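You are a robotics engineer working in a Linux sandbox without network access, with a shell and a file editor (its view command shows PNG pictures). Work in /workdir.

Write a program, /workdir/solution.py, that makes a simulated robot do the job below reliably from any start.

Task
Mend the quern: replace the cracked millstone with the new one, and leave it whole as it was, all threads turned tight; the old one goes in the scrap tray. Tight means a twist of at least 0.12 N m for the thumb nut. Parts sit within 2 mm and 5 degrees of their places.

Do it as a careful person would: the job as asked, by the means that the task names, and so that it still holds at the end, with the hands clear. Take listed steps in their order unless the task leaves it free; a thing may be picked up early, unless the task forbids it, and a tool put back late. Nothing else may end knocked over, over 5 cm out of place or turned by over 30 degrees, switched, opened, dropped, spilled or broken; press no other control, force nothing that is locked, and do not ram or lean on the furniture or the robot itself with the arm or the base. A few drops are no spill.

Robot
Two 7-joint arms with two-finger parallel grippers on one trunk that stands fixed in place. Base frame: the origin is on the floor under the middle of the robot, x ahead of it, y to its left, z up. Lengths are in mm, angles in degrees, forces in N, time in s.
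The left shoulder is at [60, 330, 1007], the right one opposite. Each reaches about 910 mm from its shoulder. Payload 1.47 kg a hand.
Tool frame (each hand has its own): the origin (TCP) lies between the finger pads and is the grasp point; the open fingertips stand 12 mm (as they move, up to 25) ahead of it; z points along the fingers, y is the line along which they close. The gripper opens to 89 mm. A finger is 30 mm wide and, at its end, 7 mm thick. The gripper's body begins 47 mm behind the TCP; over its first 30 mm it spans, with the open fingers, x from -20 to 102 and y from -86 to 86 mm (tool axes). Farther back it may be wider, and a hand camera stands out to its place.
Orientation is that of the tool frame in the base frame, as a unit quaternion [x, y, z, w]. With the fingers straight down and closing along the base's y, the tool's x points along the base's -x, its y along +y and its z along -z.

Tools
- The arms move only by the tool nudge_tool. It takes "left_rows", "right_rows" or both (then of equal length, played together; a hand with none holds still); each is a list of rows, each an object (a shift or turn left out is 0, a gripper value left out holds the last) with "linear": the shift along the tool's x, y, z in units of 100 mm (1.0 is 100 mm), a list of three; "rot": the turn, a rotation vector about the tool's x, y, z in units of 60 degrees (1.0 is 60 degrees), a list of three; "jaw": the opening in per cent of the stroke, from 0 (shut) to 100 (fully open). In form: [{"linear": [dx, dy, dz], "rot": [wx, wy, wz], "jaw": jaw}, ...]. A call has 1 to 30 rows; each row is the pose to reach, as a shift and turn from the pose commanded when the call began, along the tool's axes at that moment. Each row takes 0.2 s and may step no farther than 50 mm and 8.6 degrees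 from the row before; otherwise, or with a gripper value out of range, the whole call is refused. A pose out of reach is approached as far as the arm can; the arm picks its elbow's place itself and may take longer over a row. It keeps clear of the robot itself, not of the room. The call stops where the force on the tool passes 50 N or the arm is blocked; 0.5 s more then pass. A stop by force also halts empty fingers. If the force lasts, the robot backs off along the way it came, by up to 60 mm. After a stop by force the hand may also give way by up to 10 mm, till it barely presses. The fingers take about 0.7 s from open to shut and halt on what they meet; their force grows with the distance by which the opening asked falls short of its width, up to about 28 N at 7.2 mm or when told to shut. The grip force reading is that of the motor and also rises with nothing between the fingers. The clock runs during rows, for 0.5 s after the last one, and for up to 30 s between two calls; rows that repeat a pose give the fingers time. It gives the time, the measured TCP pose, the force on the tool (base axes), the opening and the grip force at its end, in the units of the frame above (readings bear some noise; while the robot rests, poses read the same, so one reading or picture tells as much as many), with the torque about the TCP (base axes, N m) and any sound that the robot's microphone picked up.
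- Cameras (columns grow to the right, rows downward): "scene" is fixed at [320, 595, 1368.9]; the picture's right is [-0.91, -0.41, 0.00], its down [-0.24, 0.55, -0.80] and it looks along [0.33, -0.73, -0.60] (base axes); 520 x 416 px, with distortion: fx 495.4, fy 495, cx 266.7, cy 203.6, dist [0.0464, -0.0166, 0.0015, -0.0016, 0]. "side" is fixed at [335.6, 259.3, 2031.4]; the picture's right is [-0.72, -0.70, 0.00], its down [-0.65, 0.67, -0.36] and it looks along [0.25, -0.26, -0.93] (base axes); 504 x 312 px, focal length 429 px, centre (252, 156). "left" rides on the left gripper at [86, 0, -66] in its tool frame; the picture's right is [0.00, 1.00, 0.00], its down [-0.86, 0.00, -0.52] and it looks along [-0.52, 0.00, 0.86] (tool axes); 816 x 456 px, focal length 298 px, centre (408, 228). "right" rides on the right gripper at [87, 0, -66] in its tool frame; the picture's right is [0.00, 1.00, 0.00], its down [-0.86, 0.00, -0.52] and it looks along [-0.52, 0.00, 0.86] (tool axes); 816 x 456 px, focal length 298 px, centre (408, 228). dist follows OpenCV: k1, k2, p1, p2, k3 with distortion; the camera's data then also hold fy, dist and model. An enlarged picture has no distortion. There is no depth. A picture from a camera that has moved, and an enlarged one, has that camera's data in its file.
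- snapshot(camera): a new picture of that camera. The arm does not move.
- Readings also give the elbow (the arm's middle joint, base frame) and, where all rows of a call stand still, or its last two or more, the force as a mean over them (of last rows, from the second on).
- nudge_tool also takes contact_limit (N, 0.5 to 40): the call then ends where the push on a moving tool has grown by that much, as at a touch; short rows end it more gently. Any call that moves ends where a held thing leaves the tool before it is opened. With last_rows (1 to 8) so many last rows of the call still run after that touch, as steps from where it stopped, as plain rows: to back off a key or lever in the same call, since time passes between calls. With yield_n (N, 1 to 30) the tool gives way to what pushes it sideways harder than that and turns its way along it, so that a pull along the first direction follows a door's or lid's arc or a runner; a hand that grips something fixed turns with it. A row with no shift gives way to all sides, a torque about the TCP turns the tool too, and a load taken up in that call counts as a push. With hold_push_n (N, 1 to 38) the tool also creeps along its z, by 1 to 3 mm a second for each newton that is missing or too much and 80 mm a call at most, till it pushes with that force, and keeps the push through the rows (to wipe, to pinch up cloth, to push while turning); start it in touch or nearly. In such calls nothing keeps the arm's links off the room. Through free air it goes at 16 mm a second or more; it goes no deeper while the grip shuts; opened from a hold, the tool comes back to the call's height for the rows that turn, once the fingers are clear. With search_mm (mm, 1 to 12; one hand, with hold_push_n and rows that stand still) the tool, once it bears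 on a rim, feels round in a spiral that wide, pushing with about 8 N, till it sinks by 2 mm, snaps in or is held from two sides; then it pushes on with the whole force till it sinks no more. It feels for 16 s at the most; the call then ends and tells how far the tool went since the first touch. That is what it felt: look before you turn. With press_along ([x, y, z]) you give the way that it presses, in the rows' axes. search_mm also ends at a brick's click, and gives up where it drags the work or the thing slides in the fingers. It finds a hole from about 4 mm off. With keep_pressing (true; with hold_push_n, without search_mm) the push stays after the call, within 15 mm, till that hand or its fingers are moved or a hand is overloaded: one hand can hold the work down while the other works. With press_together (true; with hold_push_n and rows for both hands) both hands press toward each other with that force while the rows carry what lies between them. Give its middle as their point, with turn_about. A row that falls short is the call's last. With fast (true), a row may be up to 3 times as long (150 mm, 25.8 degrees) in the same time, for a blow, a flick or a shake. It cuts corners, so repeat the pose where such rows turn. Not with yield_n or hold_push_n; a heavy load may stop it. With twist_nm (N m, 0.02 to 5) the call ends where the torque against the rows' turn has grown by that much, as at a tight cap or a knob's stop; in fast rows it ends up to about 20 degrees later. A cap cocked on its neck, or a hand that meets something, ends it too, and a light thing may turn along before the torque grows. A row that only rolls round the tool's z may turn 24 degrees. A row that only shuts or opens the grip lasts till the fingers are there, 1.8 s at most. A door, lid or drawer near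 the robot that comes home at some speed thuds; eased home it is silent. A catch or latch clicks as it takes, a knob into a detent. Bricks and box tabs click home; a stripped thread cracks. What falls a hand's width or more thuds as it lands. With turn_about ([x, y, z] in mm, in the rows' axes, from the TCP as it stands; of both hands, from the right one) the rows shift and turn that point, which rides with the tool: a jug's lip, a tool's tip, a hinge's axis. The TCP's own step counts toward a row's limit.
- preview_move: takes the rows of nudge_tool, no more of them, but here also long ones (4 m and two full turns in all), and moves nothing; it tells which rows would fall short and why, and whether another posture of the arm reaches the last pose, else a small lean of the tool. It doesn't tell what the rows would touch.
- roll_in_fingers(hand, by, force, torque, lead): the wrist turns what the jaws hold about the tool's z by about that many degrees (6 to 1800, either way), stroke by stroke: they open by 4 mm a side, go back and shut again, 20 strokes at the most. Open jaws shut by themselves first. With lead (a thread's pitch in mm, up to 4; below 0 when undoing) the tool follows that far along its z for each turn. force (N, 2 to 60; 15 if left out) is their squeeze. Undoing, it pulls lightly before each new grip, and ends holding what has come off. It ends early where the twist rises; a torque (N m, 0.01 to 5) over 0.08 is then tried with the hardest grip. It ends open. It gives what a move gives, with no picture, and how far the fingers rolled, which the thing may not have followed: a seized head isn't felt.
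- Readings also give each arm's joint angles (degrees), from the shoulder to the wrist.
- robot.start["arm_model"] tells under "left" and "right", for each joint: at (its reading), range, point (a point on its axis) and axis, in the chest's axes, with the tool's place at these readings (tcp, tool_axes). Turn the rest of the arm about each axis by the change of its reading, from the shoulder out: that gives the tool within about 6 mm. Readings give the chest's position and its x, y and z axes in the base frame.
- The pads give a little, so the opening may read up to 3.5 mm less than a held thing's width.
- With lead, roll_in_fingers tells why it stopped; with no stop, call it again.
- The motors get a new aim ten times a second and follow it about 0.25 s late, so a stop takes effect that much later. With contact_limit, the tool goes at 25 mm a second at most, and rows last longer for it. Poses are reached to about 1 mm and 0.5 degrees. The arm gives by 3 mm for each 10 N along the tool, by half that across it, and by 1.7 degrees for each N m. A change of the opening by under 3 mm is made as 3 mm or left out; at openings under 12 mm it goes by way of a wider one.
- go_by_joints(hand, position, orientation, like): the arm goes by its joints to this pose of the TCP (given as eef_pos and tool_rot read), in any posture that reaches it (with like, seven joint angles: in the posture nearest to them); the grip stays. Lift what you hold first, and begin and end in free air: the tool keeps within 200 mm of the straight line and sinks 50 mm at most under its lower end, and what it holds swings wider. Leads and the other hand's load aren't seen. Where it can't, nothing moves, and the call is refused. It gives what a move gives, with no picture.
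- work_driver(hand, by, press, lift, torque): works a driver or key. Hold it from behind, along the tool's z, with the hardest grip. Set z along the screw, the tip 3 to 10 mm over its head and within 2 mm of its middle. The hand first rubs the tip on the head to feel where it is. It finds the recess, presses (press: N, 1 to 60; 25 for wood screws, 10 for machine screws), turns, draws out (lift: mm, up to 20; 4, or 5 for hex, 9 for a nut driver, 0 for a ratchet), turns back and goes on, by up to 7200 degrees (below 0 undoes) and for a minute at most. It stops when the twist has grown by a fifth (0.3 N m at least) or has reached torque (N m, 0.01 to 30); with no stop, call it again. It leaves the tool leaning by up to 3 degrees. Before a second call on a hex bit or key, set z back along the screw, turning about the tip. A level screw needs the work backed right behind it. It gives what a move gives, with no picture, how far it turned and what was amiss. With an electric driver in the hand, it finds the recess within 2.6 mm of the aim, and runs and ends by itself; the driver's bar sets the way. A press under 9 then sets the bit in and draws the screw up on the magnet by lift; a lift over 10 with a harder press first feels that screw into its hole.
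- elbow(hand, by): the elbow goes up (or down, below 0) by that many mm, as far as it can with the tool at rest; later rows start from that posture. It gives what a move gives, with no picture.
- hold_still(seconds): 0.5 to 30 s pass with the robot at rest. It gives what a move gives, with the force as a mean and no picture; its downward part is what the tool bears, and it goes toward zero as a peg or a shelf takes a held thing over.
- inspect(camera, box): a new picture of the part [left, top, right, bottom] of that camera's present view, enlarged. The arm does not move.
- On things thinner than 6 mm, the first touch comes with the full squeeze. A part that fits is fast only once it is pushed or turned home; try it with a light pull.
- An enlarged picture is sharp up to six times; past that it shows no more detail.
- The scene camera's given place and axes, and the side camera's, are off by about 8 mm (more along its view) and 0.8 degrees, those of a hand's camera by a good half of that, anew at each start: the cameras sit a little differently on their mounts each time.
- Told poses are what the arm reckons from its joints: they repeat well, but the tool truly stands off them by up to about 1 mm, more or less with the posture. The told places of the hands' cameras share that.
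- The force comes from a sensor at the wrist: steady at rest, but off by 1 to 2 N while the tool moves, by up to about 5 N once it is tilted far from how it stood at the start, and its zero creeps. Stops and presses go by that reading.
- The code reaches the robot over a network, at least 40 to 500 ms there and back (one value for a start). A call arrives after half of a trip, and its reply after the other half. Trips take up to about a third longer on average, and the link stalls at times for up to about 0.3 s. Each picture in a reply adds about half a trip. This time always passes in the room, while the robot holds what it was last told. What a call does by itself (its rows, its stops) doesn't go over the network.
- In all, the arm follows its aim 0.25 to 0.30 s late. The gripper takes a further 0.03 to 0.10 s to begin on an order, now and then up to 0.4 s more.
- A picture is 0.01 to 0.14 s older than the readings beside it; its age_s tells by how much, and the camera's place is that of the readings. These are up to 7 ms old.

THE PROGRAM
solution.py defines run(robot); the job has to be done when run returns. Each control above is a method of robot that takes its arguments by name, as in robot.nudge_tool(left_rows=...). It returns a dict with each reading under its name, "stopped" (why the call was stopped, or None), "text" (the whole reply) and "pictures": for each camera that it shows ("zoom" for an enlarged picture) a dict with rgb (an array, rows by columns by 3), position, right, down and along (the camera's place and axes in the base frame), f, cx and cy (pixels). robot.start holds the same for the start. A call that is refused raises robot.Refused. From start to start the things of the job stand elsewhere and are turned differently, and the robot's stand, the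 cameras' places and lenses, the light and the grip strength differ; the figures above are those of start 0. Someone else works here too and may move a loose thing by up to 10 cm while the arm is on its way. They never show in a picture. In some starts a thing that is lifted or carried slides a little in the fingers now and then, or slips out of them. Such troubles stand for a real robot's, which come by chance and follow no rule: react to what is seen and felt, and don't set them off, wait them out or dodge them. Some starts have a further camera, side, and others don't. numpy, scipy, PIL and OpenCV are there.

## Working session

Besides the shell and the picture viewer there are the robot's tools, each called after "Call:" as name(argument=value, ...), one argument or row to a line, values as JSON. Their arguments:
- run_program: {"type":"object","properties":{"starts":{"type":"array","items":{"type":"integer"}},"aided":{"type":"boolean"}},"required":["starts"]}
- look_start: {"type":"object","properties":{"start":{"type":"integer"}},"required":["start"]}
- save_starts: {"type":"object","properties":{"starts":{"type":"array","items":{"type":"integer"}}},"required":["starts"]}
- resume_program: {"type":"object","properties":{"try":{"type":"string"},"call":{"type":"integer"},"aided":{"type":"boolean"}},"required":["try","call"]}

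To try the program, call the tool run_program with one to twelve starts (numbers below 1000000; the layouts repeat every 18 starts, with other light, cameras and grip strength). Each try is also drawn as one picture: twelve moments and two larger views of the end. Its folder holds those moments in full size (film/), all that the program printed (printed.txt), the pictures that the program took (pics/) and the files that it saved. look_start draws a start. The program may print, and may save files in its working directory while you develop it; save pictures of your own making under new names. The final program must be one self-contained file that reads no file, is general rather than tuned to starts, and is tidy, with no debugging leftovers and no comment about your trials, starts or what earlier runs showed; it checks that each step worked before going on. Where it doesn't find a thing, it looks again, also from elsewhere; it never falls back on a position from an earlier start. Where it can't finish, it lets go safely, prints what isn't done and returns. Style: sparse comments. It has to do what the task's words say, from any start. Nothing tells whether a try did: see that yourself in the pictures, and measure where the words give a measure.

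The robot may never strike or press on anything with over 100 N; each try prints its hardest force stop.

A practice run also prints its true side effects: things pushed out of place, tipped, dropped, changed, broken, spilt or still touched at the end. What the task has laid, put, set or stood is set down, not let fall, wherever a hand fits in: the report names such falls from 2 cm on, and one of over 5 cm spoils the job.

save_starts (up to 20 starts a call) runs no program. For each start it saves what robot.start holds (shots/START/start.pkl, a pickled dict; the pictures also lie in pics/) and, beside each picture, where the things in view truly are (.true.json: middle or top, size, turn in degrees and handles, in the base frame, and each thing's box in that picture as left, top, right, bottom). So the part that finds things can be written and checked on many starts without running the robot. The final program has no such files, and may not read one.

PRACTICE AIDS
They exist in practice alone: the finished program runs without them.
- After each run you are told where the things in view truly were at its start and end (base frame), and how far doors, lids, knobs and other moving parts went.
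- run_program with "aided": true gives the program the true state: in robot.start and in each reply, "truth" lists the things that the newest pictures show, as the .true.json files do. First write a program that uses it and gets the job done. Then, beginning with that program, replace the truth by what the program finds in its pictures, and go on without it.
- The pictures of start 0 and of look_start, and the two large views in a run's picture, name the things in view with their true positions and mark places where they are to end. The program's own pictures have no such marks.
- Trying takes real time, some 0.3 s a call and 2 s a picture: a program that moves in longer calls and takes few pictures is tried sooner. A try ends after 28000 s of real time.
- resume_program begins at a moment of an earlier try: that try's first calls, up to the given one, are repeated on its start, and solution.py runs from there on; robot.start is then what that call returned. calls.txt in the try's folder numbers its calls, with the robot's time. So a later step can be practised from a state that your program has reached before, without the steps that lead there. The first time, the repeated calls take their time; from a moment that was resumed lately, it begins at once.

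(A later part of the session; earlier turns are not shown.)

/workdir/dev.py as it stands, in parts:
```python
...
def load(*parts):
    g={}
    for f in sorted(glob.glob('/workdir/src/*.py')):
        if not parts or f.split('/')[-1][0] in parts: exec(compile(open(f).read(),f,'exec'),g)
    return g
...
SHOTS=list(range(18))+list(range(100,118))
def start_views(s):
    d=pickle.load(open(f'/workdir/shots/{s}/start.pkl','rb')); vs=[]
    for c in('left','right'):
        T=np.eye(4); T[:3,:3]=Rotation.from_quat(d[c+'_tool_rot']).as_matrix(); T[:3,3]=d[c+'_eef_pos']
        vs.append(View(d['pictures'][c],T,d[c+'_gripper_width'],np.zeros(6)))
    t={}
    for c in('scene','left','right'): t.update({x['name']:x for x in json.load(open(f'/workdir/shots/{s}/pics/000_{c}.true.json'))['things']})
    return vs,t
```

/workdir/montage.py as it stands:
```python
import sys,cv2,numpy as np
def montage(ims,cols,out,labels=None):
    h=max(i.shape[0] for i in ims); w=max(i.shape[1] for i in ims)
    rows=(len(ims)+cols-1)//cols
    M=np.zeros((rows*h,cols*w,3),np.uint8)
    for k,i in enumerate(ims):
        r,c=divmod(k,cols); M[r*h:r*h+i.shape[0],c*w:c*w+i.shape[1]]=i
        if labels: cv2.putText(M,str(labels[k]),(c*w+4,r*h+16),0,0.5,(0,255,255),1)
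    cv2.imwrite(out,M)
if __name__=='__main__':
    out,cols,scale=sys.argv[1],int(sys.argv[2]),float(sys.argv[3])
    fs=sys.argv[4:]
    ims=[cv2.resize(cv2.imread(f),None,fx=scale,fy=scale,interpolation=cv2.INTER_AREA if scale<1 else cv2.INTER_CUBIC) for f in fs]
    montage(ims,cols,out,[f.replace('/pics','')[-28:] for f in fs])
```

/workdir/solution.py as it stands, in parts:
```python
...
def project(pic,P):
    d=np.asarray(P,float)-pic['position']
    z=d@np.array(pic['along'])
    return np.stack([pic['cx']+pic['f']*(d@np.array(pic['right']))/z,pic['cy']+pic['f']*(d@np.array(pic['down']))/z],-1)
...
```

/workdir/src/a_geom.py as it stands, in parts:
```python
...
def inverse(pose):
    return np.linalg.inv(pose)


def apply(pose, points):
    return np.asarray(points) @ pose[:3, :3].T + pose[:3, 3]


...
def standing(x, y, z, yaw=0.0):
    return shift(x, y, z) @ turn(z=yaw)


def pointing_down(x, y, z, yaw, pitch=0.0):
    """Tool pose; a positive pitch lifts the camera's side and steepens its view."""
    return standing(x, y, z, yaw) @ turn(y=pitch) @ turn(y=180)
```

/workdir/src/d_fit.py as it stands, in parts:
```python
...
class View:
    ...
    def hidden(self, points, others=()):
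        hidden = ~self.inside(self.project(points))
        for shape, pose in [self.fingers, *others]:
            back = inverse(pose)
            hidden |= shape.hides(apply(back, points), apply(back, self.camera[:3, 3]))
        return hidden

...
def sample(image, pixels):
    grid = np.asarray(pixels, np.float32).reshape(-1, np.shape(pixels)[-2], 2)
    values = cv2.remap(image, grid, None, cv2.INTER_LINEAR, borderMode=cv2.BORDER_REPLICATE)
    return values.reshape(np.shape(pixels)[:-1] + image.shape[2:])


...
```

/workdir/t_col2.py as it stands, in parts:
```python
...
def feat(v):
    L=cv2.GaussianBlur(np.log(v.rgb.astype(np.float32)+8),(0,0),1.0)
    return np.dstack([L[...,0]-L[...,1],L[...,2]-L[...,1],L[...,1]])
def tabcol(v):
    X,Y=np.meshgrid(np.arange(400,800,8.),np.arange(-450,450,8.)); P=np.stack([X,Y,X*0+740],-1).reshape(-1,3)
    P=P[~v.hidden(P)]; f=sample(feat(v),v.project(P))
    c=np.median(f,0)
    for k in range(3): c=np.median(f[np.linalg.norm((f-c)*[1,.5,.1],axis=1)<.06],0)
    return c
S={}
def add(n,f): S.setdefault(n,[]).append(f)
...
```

View /workdir/v/a.png

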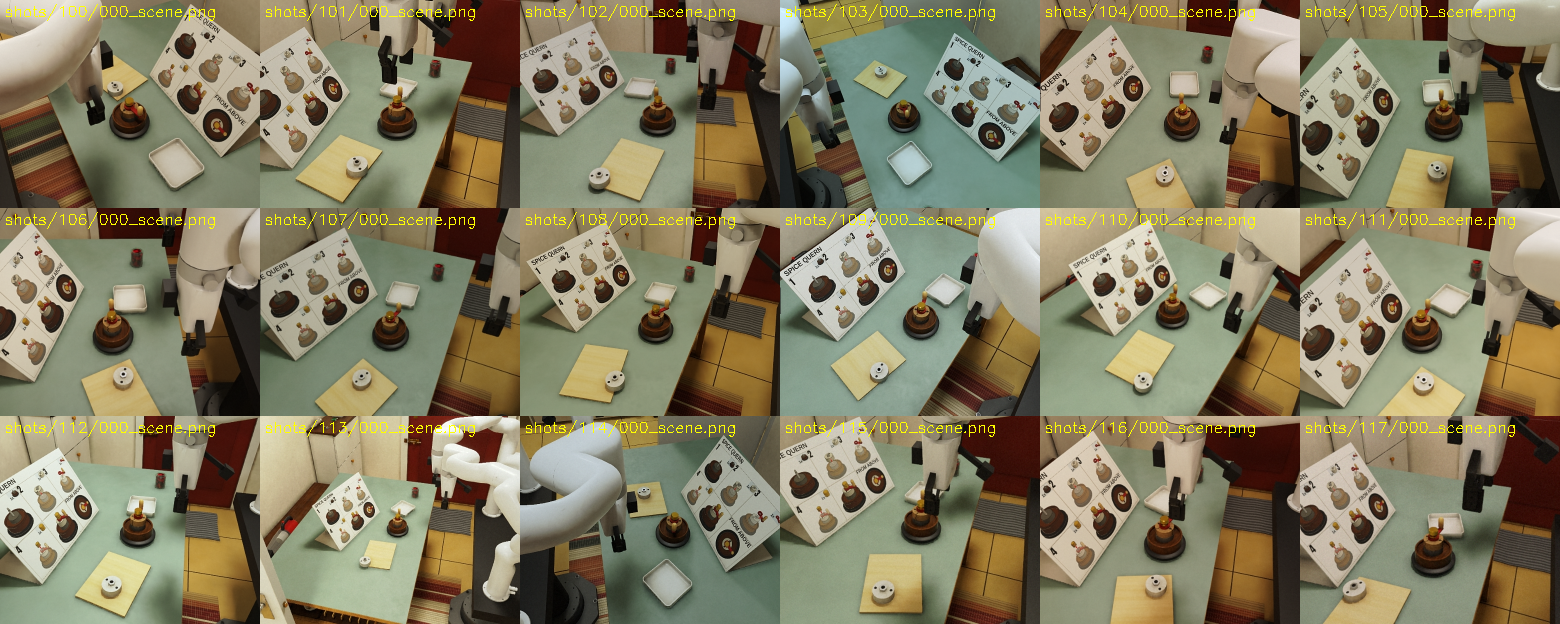

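```bash
cd /workdir && python3 - <<'E'
s=open('dev.py').read()
s=s.replace("for c in('scene','left','right'): t.update({x['name']:x for x in json.load(open(f'/workdir/shots/{s}/pics/000_{c}.true.json'))['things']})",
"for k in(s%18,s):\n        for c in('scene','left','right'): t.update({x['name']:x for x in json.load(open(f'/workdir/shots/{k}/pics/000_{c}.true.json'))['things']})")
open('dev.py','w').write(s)
E
python3 t_col2.py; python3 - <<'E'
from dev import *
for s in (105,116,1,2,3):
    vs,t=start_views(s); print(t['spice quern']['centre'],t.get('quern leaflet'),t['quern parts board'])
for s in range(100,118):
    a=start_views(s)[1]; b=start_views(s%18)[1]; print(s,[a[n]['centre']==b[n]['centre'] for n in('spice quern','new millstone','scrap tray')],end='; ')
E
```

```text
raw table          -0.15 -0.10 -0.08 -0.05 -0.00 | -0.22 -0.20 -0.17 -0.14 -0.08 |  4.98  5.13  5.18  5.26  5.38 |
table front        -0.01  0.00  0.01  0.02  0.44 | -0.49 -0.01  0.01  0.02  0.03 | -0.87 -0.01  0.02  0.05  0.09 |
scrap tray          0.06  0.08  0.10  0.12  0.15 | -0.05  0.06  0.10  0.12  0.14 | -0.21  0.13  0.19  0.25  0.33 |
scrap tray med      0.06  0.08  0.10  0.12  0.12 |  0.05  0.09  0.10  0.12  0.13 |  0.13  0.15  0.19  0.24  0.30 |
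new millstone       0.07  0.10  0.13  0.18  0.27 | -0.25 -0.10  0.03  0.08  0.11 | -1.18 -0.25  0.04  0.18  0.26 |
new millstone med   0.09  0.10  0.12  0.14  0.17 | -0.04  0.01  0.03  0.06  0.08 | -0.18 -0.04  0.04  0.12  0.21 |
spice quern         0.12  0.29  0.52  0.66  1.40 | -0.76 -0.54 -0.40 -0.11  0.06 | -2.21 -1.74 -1.33 -0.98 -0.21 |
spice quern med     0.45  0.48  0.51  0.54  0.57 | -0.46 -0.43 -0.41 -0.39 -0.34 | -1.55 -1.41 -1.34 -1.30 -1.22 |
1nut_table          0.18  0.24  0.41  0.42  0.83 | -1.58 -1.55 -1.52 -1.17 -0.74 | -1.96 -0.81 -0.37 -0.35 -0.02 |
1nut_held           0.18  0.26  0.35  0.39  0.86 | -1.48 -1.42 -1.37 -1.26 -0.26 | -2.66 -0.97 -0.41 -0.33 -0.29 |
1crank_table        0.06  0.32  1.22  1.53  1.58 | -0.70 -0.63 -0.18 -0.14 -0.11 | -2.25 -1.87 -1.70 -0.55 -0.26 |
1crank_held        -0.02  0.44  1.15  1.40  1.57 | -0.67 -0.52 -0.17 -0.12 -0.04 | -2.12 -2.00 -1.88 -0.97 -0.24 |
1old_held           0.17  0.39  0.44  0.47  0.49 | -0.61 -0.58 -0.52 -0.42 -0.06 | -2.06 -1.38 -1.01 -0.60 -0.22 |
1new_right          0.10  0.15  0.15  0.16  0.22 | -0.20 -0.13 -0.07 -0.06 -0.05 | -1.83 -0.42 -0.24 -0.19 -0.12 |
1new_held           0.11  0.12  0.17  0.19  0.32 | -0.20 -0.14 -0.12 -0.07 -0.04 | -1.99 -0.75 -0.51 -0.05  0.01 |
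2nut_held           0.25  0.28  0.48  0.54  0.94 | -1.41 -1.34 -1.30 -1.21 -0.14 | -2.46 -0.86 -0.48 -0.29 -0.13 |
2crank_held         0.01  0.57  1.15  1.36  1.49 | -0.56 -0.24 -0.13 -0.08  0.02 | -2.03 -1.93 -1.78 -1.36  0.22 |
2old_held           0.20  0.44  0.49  0.51  0.53 | -0.59 -0.56 -0.49 -0.36 -0.04 | -1.99 -1.25 -0.94 -0.62 -0.13 |
2new_right          0.14  0.19  0.20  0.22  0.27 | -0.19 -0.13 -0.12 -0.11 -0.02 | -1.83 -0.48 -0.27 -0.16 -0.10 |
[501.0, -53.0, 794.0] {'name': 'quern leaflet', 'centre': [814.0, 13.0, 873.0], 'size': [420.0, 193.0, 265.0], 'yaw': -101.0, 'tilt': 0, 'foot_top_z': [740.0, 1005.0], 'box': [413, 289, 689, 456]} {'name': 'quern parts board', 'centre': [555.0, 166.0, 744.0], 'size': [200.0, 160.0, 8.0], 'yaw': -98.0, 'tilt': 0, 'foot_top_z': [740.0, 748.0], 'box': [581, 166, 771, 276]}
[520.0, 13.0, 794.0] {'name': 'quern leaflet', 'centre': [791.0, 10.0, 873.0], 'size': [420.0, 193.0, 265.0], 'yaw': -94.0, 'tilt': 0, 'foot_top_z': [740.0, 1005.0], 'box': [391, 300, 628, 426]} {'name': 'quern parts board', 'centre': [516.0, 242.0, 744.0], 'size': [200.0, 160.0, 8.0], 'yaw': -74.0, 'tilt': 0, 'foot_top_z': [740.0, 748.0], 'box': [595, 163, 742, 277]}
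[573.0, 54.0, 794.0] None {'name': 'quern parts board', 'centre': [633.0, 286.0, 744.0], 'size': [200.0, 160.0, 8.0], 'yaw': -102.0, 'tilt': 0, 'foot_top_z': [740.0, 748.0], 'box': [609, 202, 788, 304]}
[685.0, -100.0, 794.0] None {'name': 'quern parts board', 'centre': [663.0, 125.0, 744.0], 'size': [200.0, 160.0, 8.0], 'yaw': -84.0, 'tilt': 0, 'foot_top_z': [740.0, 748.0], 'box': [549, 240, 678, 320]}
[682.0, -50.0, 794.0] None {'name': 'quern parts board', 'centre': [593.0, 183.0, 744.0], 'size': [200.0, 160.0, 8.0], 'yaw': -107.0, 'tilt': 0, 'foot_top_z': [740.0, 748.0], 'box': [586, 201, 786, 322]}
100 [True, True, True]; 101 [True, True, True]; 102 [True, True, True]; 103 [True, True, True]; 104 [True, True, True]; 105 [True, True, True]; 106 [True, True, True]; 107 [True, True, True]; 108 [True, True, True]; 109 [True, True, True]; 110 [True, True, True]; 111 [True, True, True]; 112 [True, True, True]; 113 [True, True, True]; 114 [True, True, True]; 115 [True, True, True]; 116 [True, True, True]; 117 [True, True, True]; 
```

```bash
cd /workdir && grep -l preview runs/*/calls.txt; grep -i -m5 "preview\|fall short\|posture" runs/*/printed.txt | cut -c1-400; python3 - <<'E'
from dev import *
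ims=[]
for s in (111,117,0,105,113,103):
    d=pickle.load(open(f'shots/{s}/start.pkl','rb')); p=d['pictures']['scene']
    T=np.eye(4); T[:3,:3]=Rotation.from_quat(d['right_tool_rot']).as_matrix(); T[:3,3]=d['right_eef_pos']
    def pr(P):
        e=apply(T,P)-p['position']; z=e@p['along']; return np.stack([p['cx']+p['f']*(e@p['right'])/z,p['cy']+p['f']*(e@p['down'])/z],-1)
    im=cv2.resize(p['rgb'][:,:,::-1],None,fx=2.5,fy=2.5,interpolation=cv2.INTER_CUBIC)
    for z in(-47,-77):
        cv2.polylines(im,[(pr([[-20,-86,z],[102,-86,z],[102,86,z],[-20,86,z]])*2.5).astype(np.int32)],True,(0,255,255))
    c=(pr([[30,0,-70]])[0]*2.5).astype(int); im=cv2.copyMakeBorder(im,300,300,300,300,0); ims.append(im[c[1]+50:c[1]+550,c[0]+50:c[0]+550])
montage(ims,3,'v/a.png')
E
```

```text
(no output)
```

View /workdir/v/a.png

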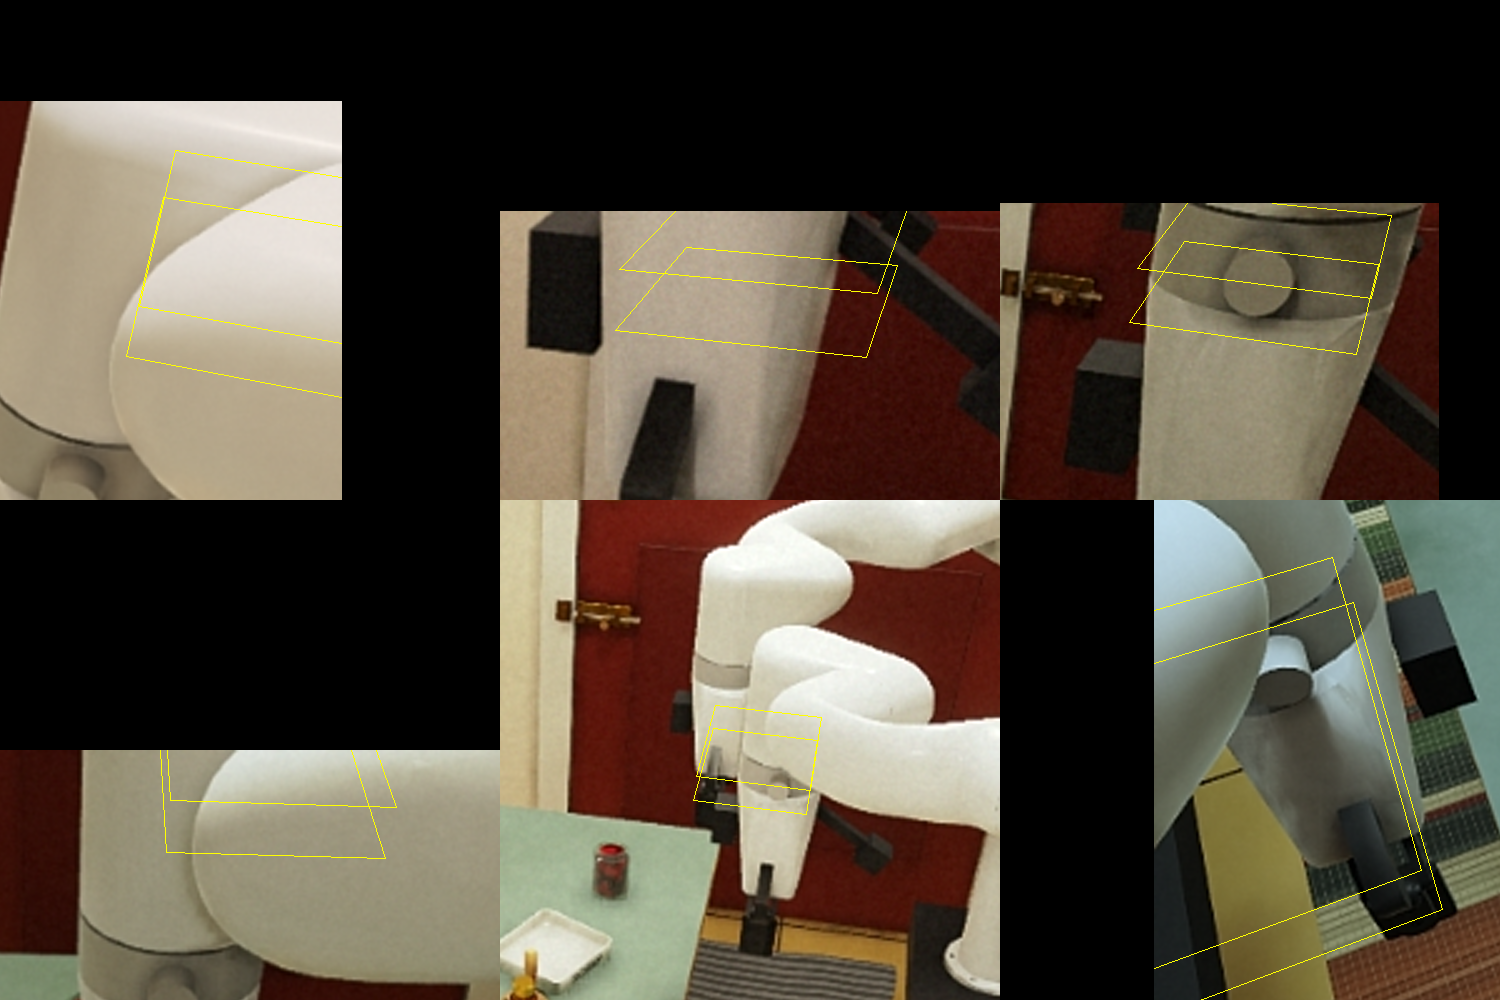

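```bash
cd /workdir && python3 - <<'E'
from dev import *
import itertools
ims=[]
B=[((-22,22),(-86,86),(-77,-47)),((-40,40),(-55,55),(-200,-77)),((-65,-38),(-25,25),(-150,-100)),((68,104),(-20,20),(-85,-47)),((30,80),(-10,10),(-130,-70))]
for s,side,c in ((113,'left','scene'),(0,'left','scene'),(117,'left','scene'),(100,'right','scene'),(115,'left','scene'),(114,'right','scene')):
    d=pickle.load(open(f'shots/{s}/start.pkl','rb')); p=d['pictures'][c]
    T=np.eye(4); T[:3,:3]=Rotation.from_quat(d[side+'_tool_rot']).as_matrix(); T[:3,3]=d[side+'_eef_pos']
    def pr(P):
        e=apply(T,P)-p['position']; z=e@p['along']; return np.stack([p['cx']+p['f']*(e@p['right'])/z,p['cy']+p['f']*(e@p['down'])/z],-1)
    k=3.2 if s==113 else 1.7
    im=cv2.resize(p['rgb'][:,:,::-1],None,fx=k,fy=k,interpolation=cv2.INTER_CUBIC)
    for b in B: cv2.polylines(im,[cv2.convexHull((pr(list(itertools.product(*b)))*k).astype(np.int32))],True,(0,255,255))
    c=(pr([[20,0,-80]])[0]*k).astype(int); im=cv2.copyMakeBorder(im,300,300,300,300,0); ims.append(im[c[1]+90:c[1]+510,c[0]+90:c[0]+510])
montage(ims,3,'v/a.png')
E
```

```text
(no output)
```

View /workdir/v/a.png

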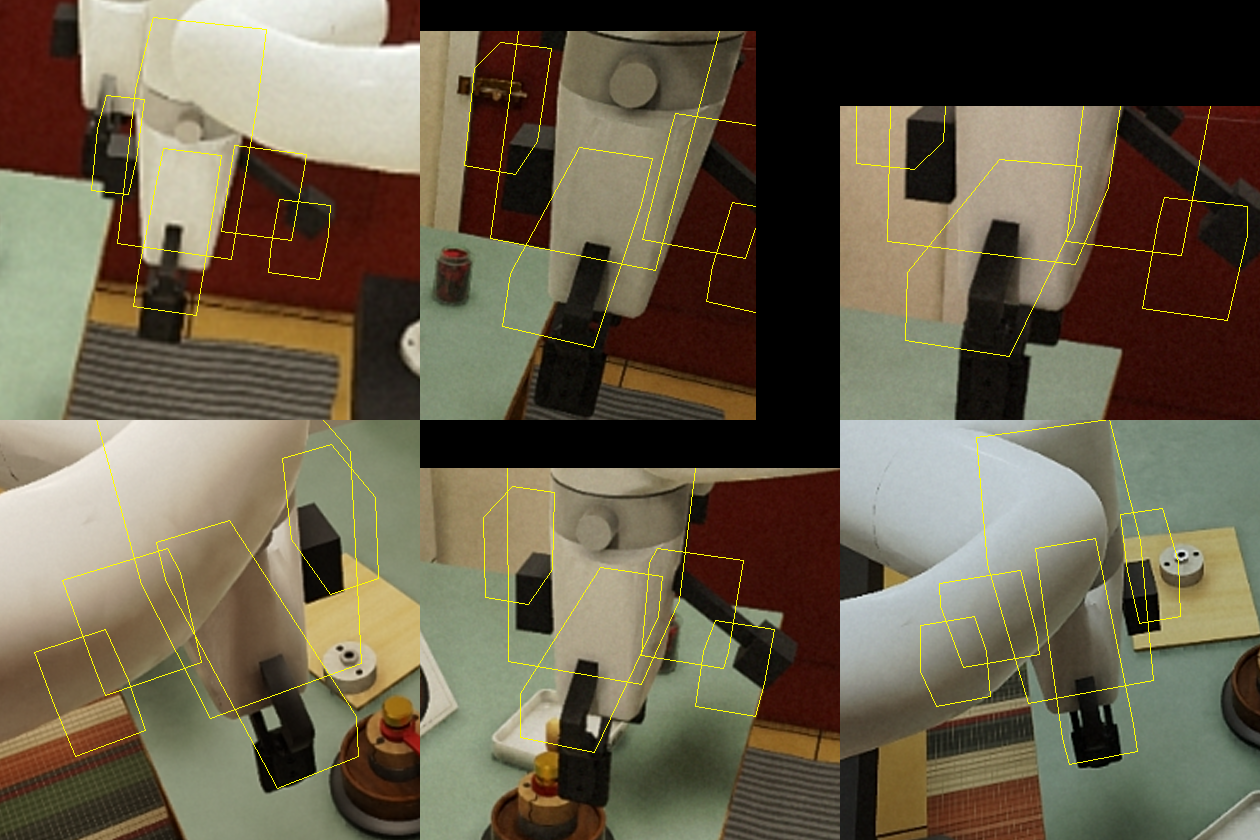

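```bash
cd /workdir && python3 - <<'E'
from t_col2 import *
for s in SHOTS:
    vs,t=start_views(s)
    if 'quern parts board' not in t: continue
    b=t['quern parts board']; T=standing(*b['centre'][:2],748,b['yaw'])
    P=apply(T,np.array([(x,y,0) for x in range(-80,81,10) for y in range(-60,61,10)]))
    P=P[np.linalg.norm(P[:,:2]-t['new millstone']['centre'][:2],axis=1)>75]
    for v in vs:
        Q=P[~v.hidden(P)]
        if len(Q)>20:
            f=sample(feat(v)-tabcol(v),v.project(Q)); add('board',f); add('board med',np.median(f,0)[None])
for n,f in S.items():
    p=np.percentile(np.vstack(f),[1,20,50,80,99],axis=0)
    print('%-18s'%n,*[' '.join('%5.2f'%x for x in p[:,k])+' |' for k in range(3)])
E
grep -n "preview" -A6 runs/002_start0/solution.py runs/003_start0/solution.py | head; cat runs/004_start0/printed.txt | cut -c1-200 | tail -12
```

```text
board               0.09  0.12  0.14  0.17  0.28 | -0.41 -0.21 -0.16 -0.09 -0.03 | -0.03  0.11  0.15  0.19  0.27 |
board med           0.09  0.13  0.14  0.17  0.21 | -0.30 -0.21 -0.17 -0.11 -0.05 |  0.09  0.12  0.16  0.20  0.25 |
    {'name': 'quern crank', 'centre': [521.0, -241.0, 761.0], 'size': [72.0, 34.0, 43.0], 'yaw': -89.0, 'tilt': 0, 'foot_top_z': [740.0, 783.0]}
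  t 309.4 [520.5, -220.1, 764.8] yaw -89.8 F [0.0, -0.1, 0.2] M [0.02, 0.02, 0.0] w 71.3 gf 0.1 stop None [] []
    {'name': 'quern crank', 'centre': [521.0, -241.0, 761.0], 'size': [72.0, 34.0, 43.0], 'yaw': -89.0, 'tilt': 0, 'foot_top_z': [740.0, 783.0]}
  t 315.5 [601.9, -42.4, 829.8] yaw -123.2 F [0.0, 0.0, -0.4] M [0.0, 0.01, -0.02] w 88.7 gf 0.1 stop None [] []
  t 317.4 [602.2, -42.3, 831.0] yaw -123.2 F [0.4, 0.1, 0.0] M [-0.04, 0.06, 0.0] w 58.0 gf 28.0 stop None [] []
    {'name': 'cracked millstone', 'centre': [602.0, -42.0, 822.0], 'size': [58.0, 58.0, 32.0], 'yaw': -122.0, 'tilt': 0, 'foot_top_z': [806.0, 838.0]}
  t 320.8 [602.1, -42.5, 890.6] yaw -123.1 F [0.2, 0.0, -2.0] M [-0.01, 0.05, -0.02] w 58.0 gf 27.9 stop None [] []
    {'name': 'cracked millstone', 'centre': [602.0, -42.0, 882.0], 'size': [58.0, 58.0, 32.0], 'yaw': -122.0, 'tilt': 0, 'foot_top_z': [865.0, 898.0]}
  t 324.4 [668.2, -260.9, 783.8] yaw -90.3 F [-0.8, -0.2, -2.1] M [0.04, -0.09, -0.02] w 57.7 gf 27.4 stop None [] []
stopped stopped in row 10 (right hand): the force on the tool changed by as much as was asked; the commanded pose now lies on the row's line, as far along as the tool got
  t 327.0 [669.2, -261.1, 770.3] yaw -90.4 F [0.0, 0.1, -0.3] M [0.0, -0.01, -0.02] w 57.7 gf 27.5 stop stopped in row 10 (right hand): the force on the tool changed by as much as was asked; the comma
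  t 328.9 [668.4, -261.6, 770.5] yaw -90.4 F [0.0, 0.0, -0.3] M [0.0, 0.0, -0.01] w 80.3 gf 0.1 stop None [] []
```

```bash
cd /workdir && cat src/a_geom.py > solution.py && cat >> solution.py <<'E'
def rows_to(start,yaw0,x,y,z,yaw,pitch,n=12):
    rows=[]
    for k in range(1,n+1):
        s=k/n; p=start[:3,3]*(1-s)+np.array([x,y,z])*s
        rel=inverse(start)@pointing_down(*p,yaw0*(1-s)+yaw*s,pitch*s)
        rows.append({'linear':list(rel[:3,3]/100),'rot':list(Rotation.from_matrix(rel[:3,:3]).as_rotvec(degrees=True)/60)})
    return rows
def run(robot):
    T=pointing_down(*robot.start['right_eef_pos'],0)
    for a in((600,-40,800,-90,0),(800,200,800,-90,0),(600,-40,800,-345,0),(550,-100,770,-30,60)):
        r=robot.preview_move(right_rows=rows_to(T,0,*a)); print(a,{k:v for k,v in r.items() if k not in('truth',)})
    import time
    for pitch in(60,-30,0):
      for x,y in((450,-150),(550,100),(600,-100),(680,-60)):
        line=''
        for yaw in range(30,-361,-30):
            r=robot.preview_move(right_rows=rows_to(T,0,x,y,770,yaw,pitch)); line+=' %d:%s'%(yaw,r['text'][:0]+str(len(r['text'])))
        print(pitch,x,y,line)
E
```

```text
(no output)
```

Call:
run_program(
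  starts=[0],
  aided=true,
)

```text
start 0: the program ran to its end; ended at 21 s after 172 calls; force stops 0; side effects: none; picture: runs/008_start0/film.png
truly, at the start (base frame, mm): spice quern middle [602.0, -42.0, 794.0], turned -123.0 degrees; new millstone middle [625.0, 224.0, 764.0], turned -32.0 degrees; quern crank middle [590.0, -60.0, 851.0], turned -123.0 degrees; thumb nut middle [602.0, -42.0, 851.0], turned -123.0 degrees; cracked millstone middle [602.0, -42.0, 822.0], turned -123.0 degrees; quern scrap top [669.0, -261.0, 744.0], turned -86.0 degrees; scrap tray middle [669.0, -261.0, 753.0], turned -86.0 degrees; cherry jar middle [590.0, -440.0, 777.0], turned -103.0 degrees
truly, at the end (base frame, mm): spice quern middle [602.0, -42.0, 794.0], turned -123.0 degrees; new millstone middle [625.0, 224.0, 764.0], turned -32.0 degrees; quern crank middle [590.0, -60.0, 851.0], turned -123.0 degrees; thumb nut middle [602.0, -42.0, 851.0], turned -123.0 degrees; cracked millstone middle [602.0, -42.0, 822.0], turned -123.0 degrees; quern scrap top [669.0, -261.0, 744.0], turned -86.0 degrees; scrap tray middle [669.0, -261.0, 753.0], turned -86.0 degrees; cherry jar middle [590.0, -440.0, 777.0], turned -103.0 degrees
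', 'every row is in reach': '', 'pictures': {}}
(800, 200, 800, -90, 0) {'stopped': None, 'text': 'right hand would fall short: row 8, 9, 10, 11, 12 (row 8: the arm is stretched; short by 23.0 mm and 3.0 degrees; no clear posture reaches the last pose from here)', 'right hand would fall short': 'row 8, 9, 10, 11, 12 (row 8: the arm is stretched; short by 23.0 mm and 3.0 degrees; no clear posture reaches the last pose from here)', 'pictures': {}}
(600, -40, 800, -345, 0) {'stopped': None, 'text': 'right hand would fall short: row 7, 8, 9, 10, 11 (row 7: joint 7 at its end (1 is at the shoulder); short by 8.0 mm and 91.0 degrees; another posture of the arm reaches the last pose)', 'right hand would fall short': 'row 7, 8, 9, 10, 11 (row 7: joint 7 at its end (1 is at the shoulder); short by 8.0 mm and 91.0 degrees; another posture of the arm reaches the last pose)', 'pictures': {}}
(550, -100, 770, -30, 60) {'stopped': None, 'text': 'every row is in reach', 'every row is in reach': '', 'pictures': {}}
60 450 -150  30:21 0:21 -30:21 -60:21 -90:21 -120:21 -150:21 -180:21 -210:21 -240:21 -270:21 -300:184 -330:179 -360:179
60 550 100  30:162 0:160 -30:235 -60:21 -90:21 -120:21 -150:21 -180:21 -210:176 -240:258 -270:181 -300:184 -330:188 -360:187
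60 600 -100  30:180 0:158 -30:235 -60:21 -90:21 -120:21 -150:21 -180:21 -210:175 -240:179 -270:154 -300:265 -330:187 -360:187
60 680 -60  30:184 0:163 -30:160 -60:234 -90:21 -120:21 -150:21 -180:21 -210:177 -240:180 -270:263 -300:185 -330:189 -360:187
-30 450 -150  30:21 0:21 -30:21 -60:21 -90:21 -120:21 -150:21 -180:21 -210:179 -240:182 -270:184 -300:187 -330:186 -360:182
-30 550 100  30:21 0:21 -30:21 -60:21 -90:229 -120:234 -150:235 -180:235 -210:176 -240:180 -270:182 -300:185 -330:184 -360:179
-30 600 -100  30:21 0:21 -30:21 -60:21 -90:21 -120:21 -150:21 -180:21 -210:177 -240:180 -270:181 -300:185 -330:185 -360:179
-30 680 -60  30:21 0:21 -30:21 -60:21 -90:229 -120:234 -150:235 -180:240 -210:240 -240:181 -270:183 -300:186 -330:185 -360:180
0 450 -150  30:21 0:21 -30:21 -60:21 -90:21 -120:21 -150:21 -180:21 -210:175 -240:179 -270:184 -300:187 -330:183 -360:182
0 550 100  30:21 0:21 -30:21 -60:21 -90:21 -120:21 -150:21 -180:21 -210:176 -240:180 -270:181 -300:185 -330:184 -360:179
0 600 -100  30:21 0:21 -30:21 -60:21 -90:21 -120:21 -150:21 -180:21 -210:177 -240:179 -270:181 -300:184 -330:185 -360:179
0 680 -60  30:21 0:21 -30:21 -60:21 -90:21 -120:21 -150:21 -180:21 -210:177 -240:181 -270:183 -300:186 -330:189 -360:180
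```

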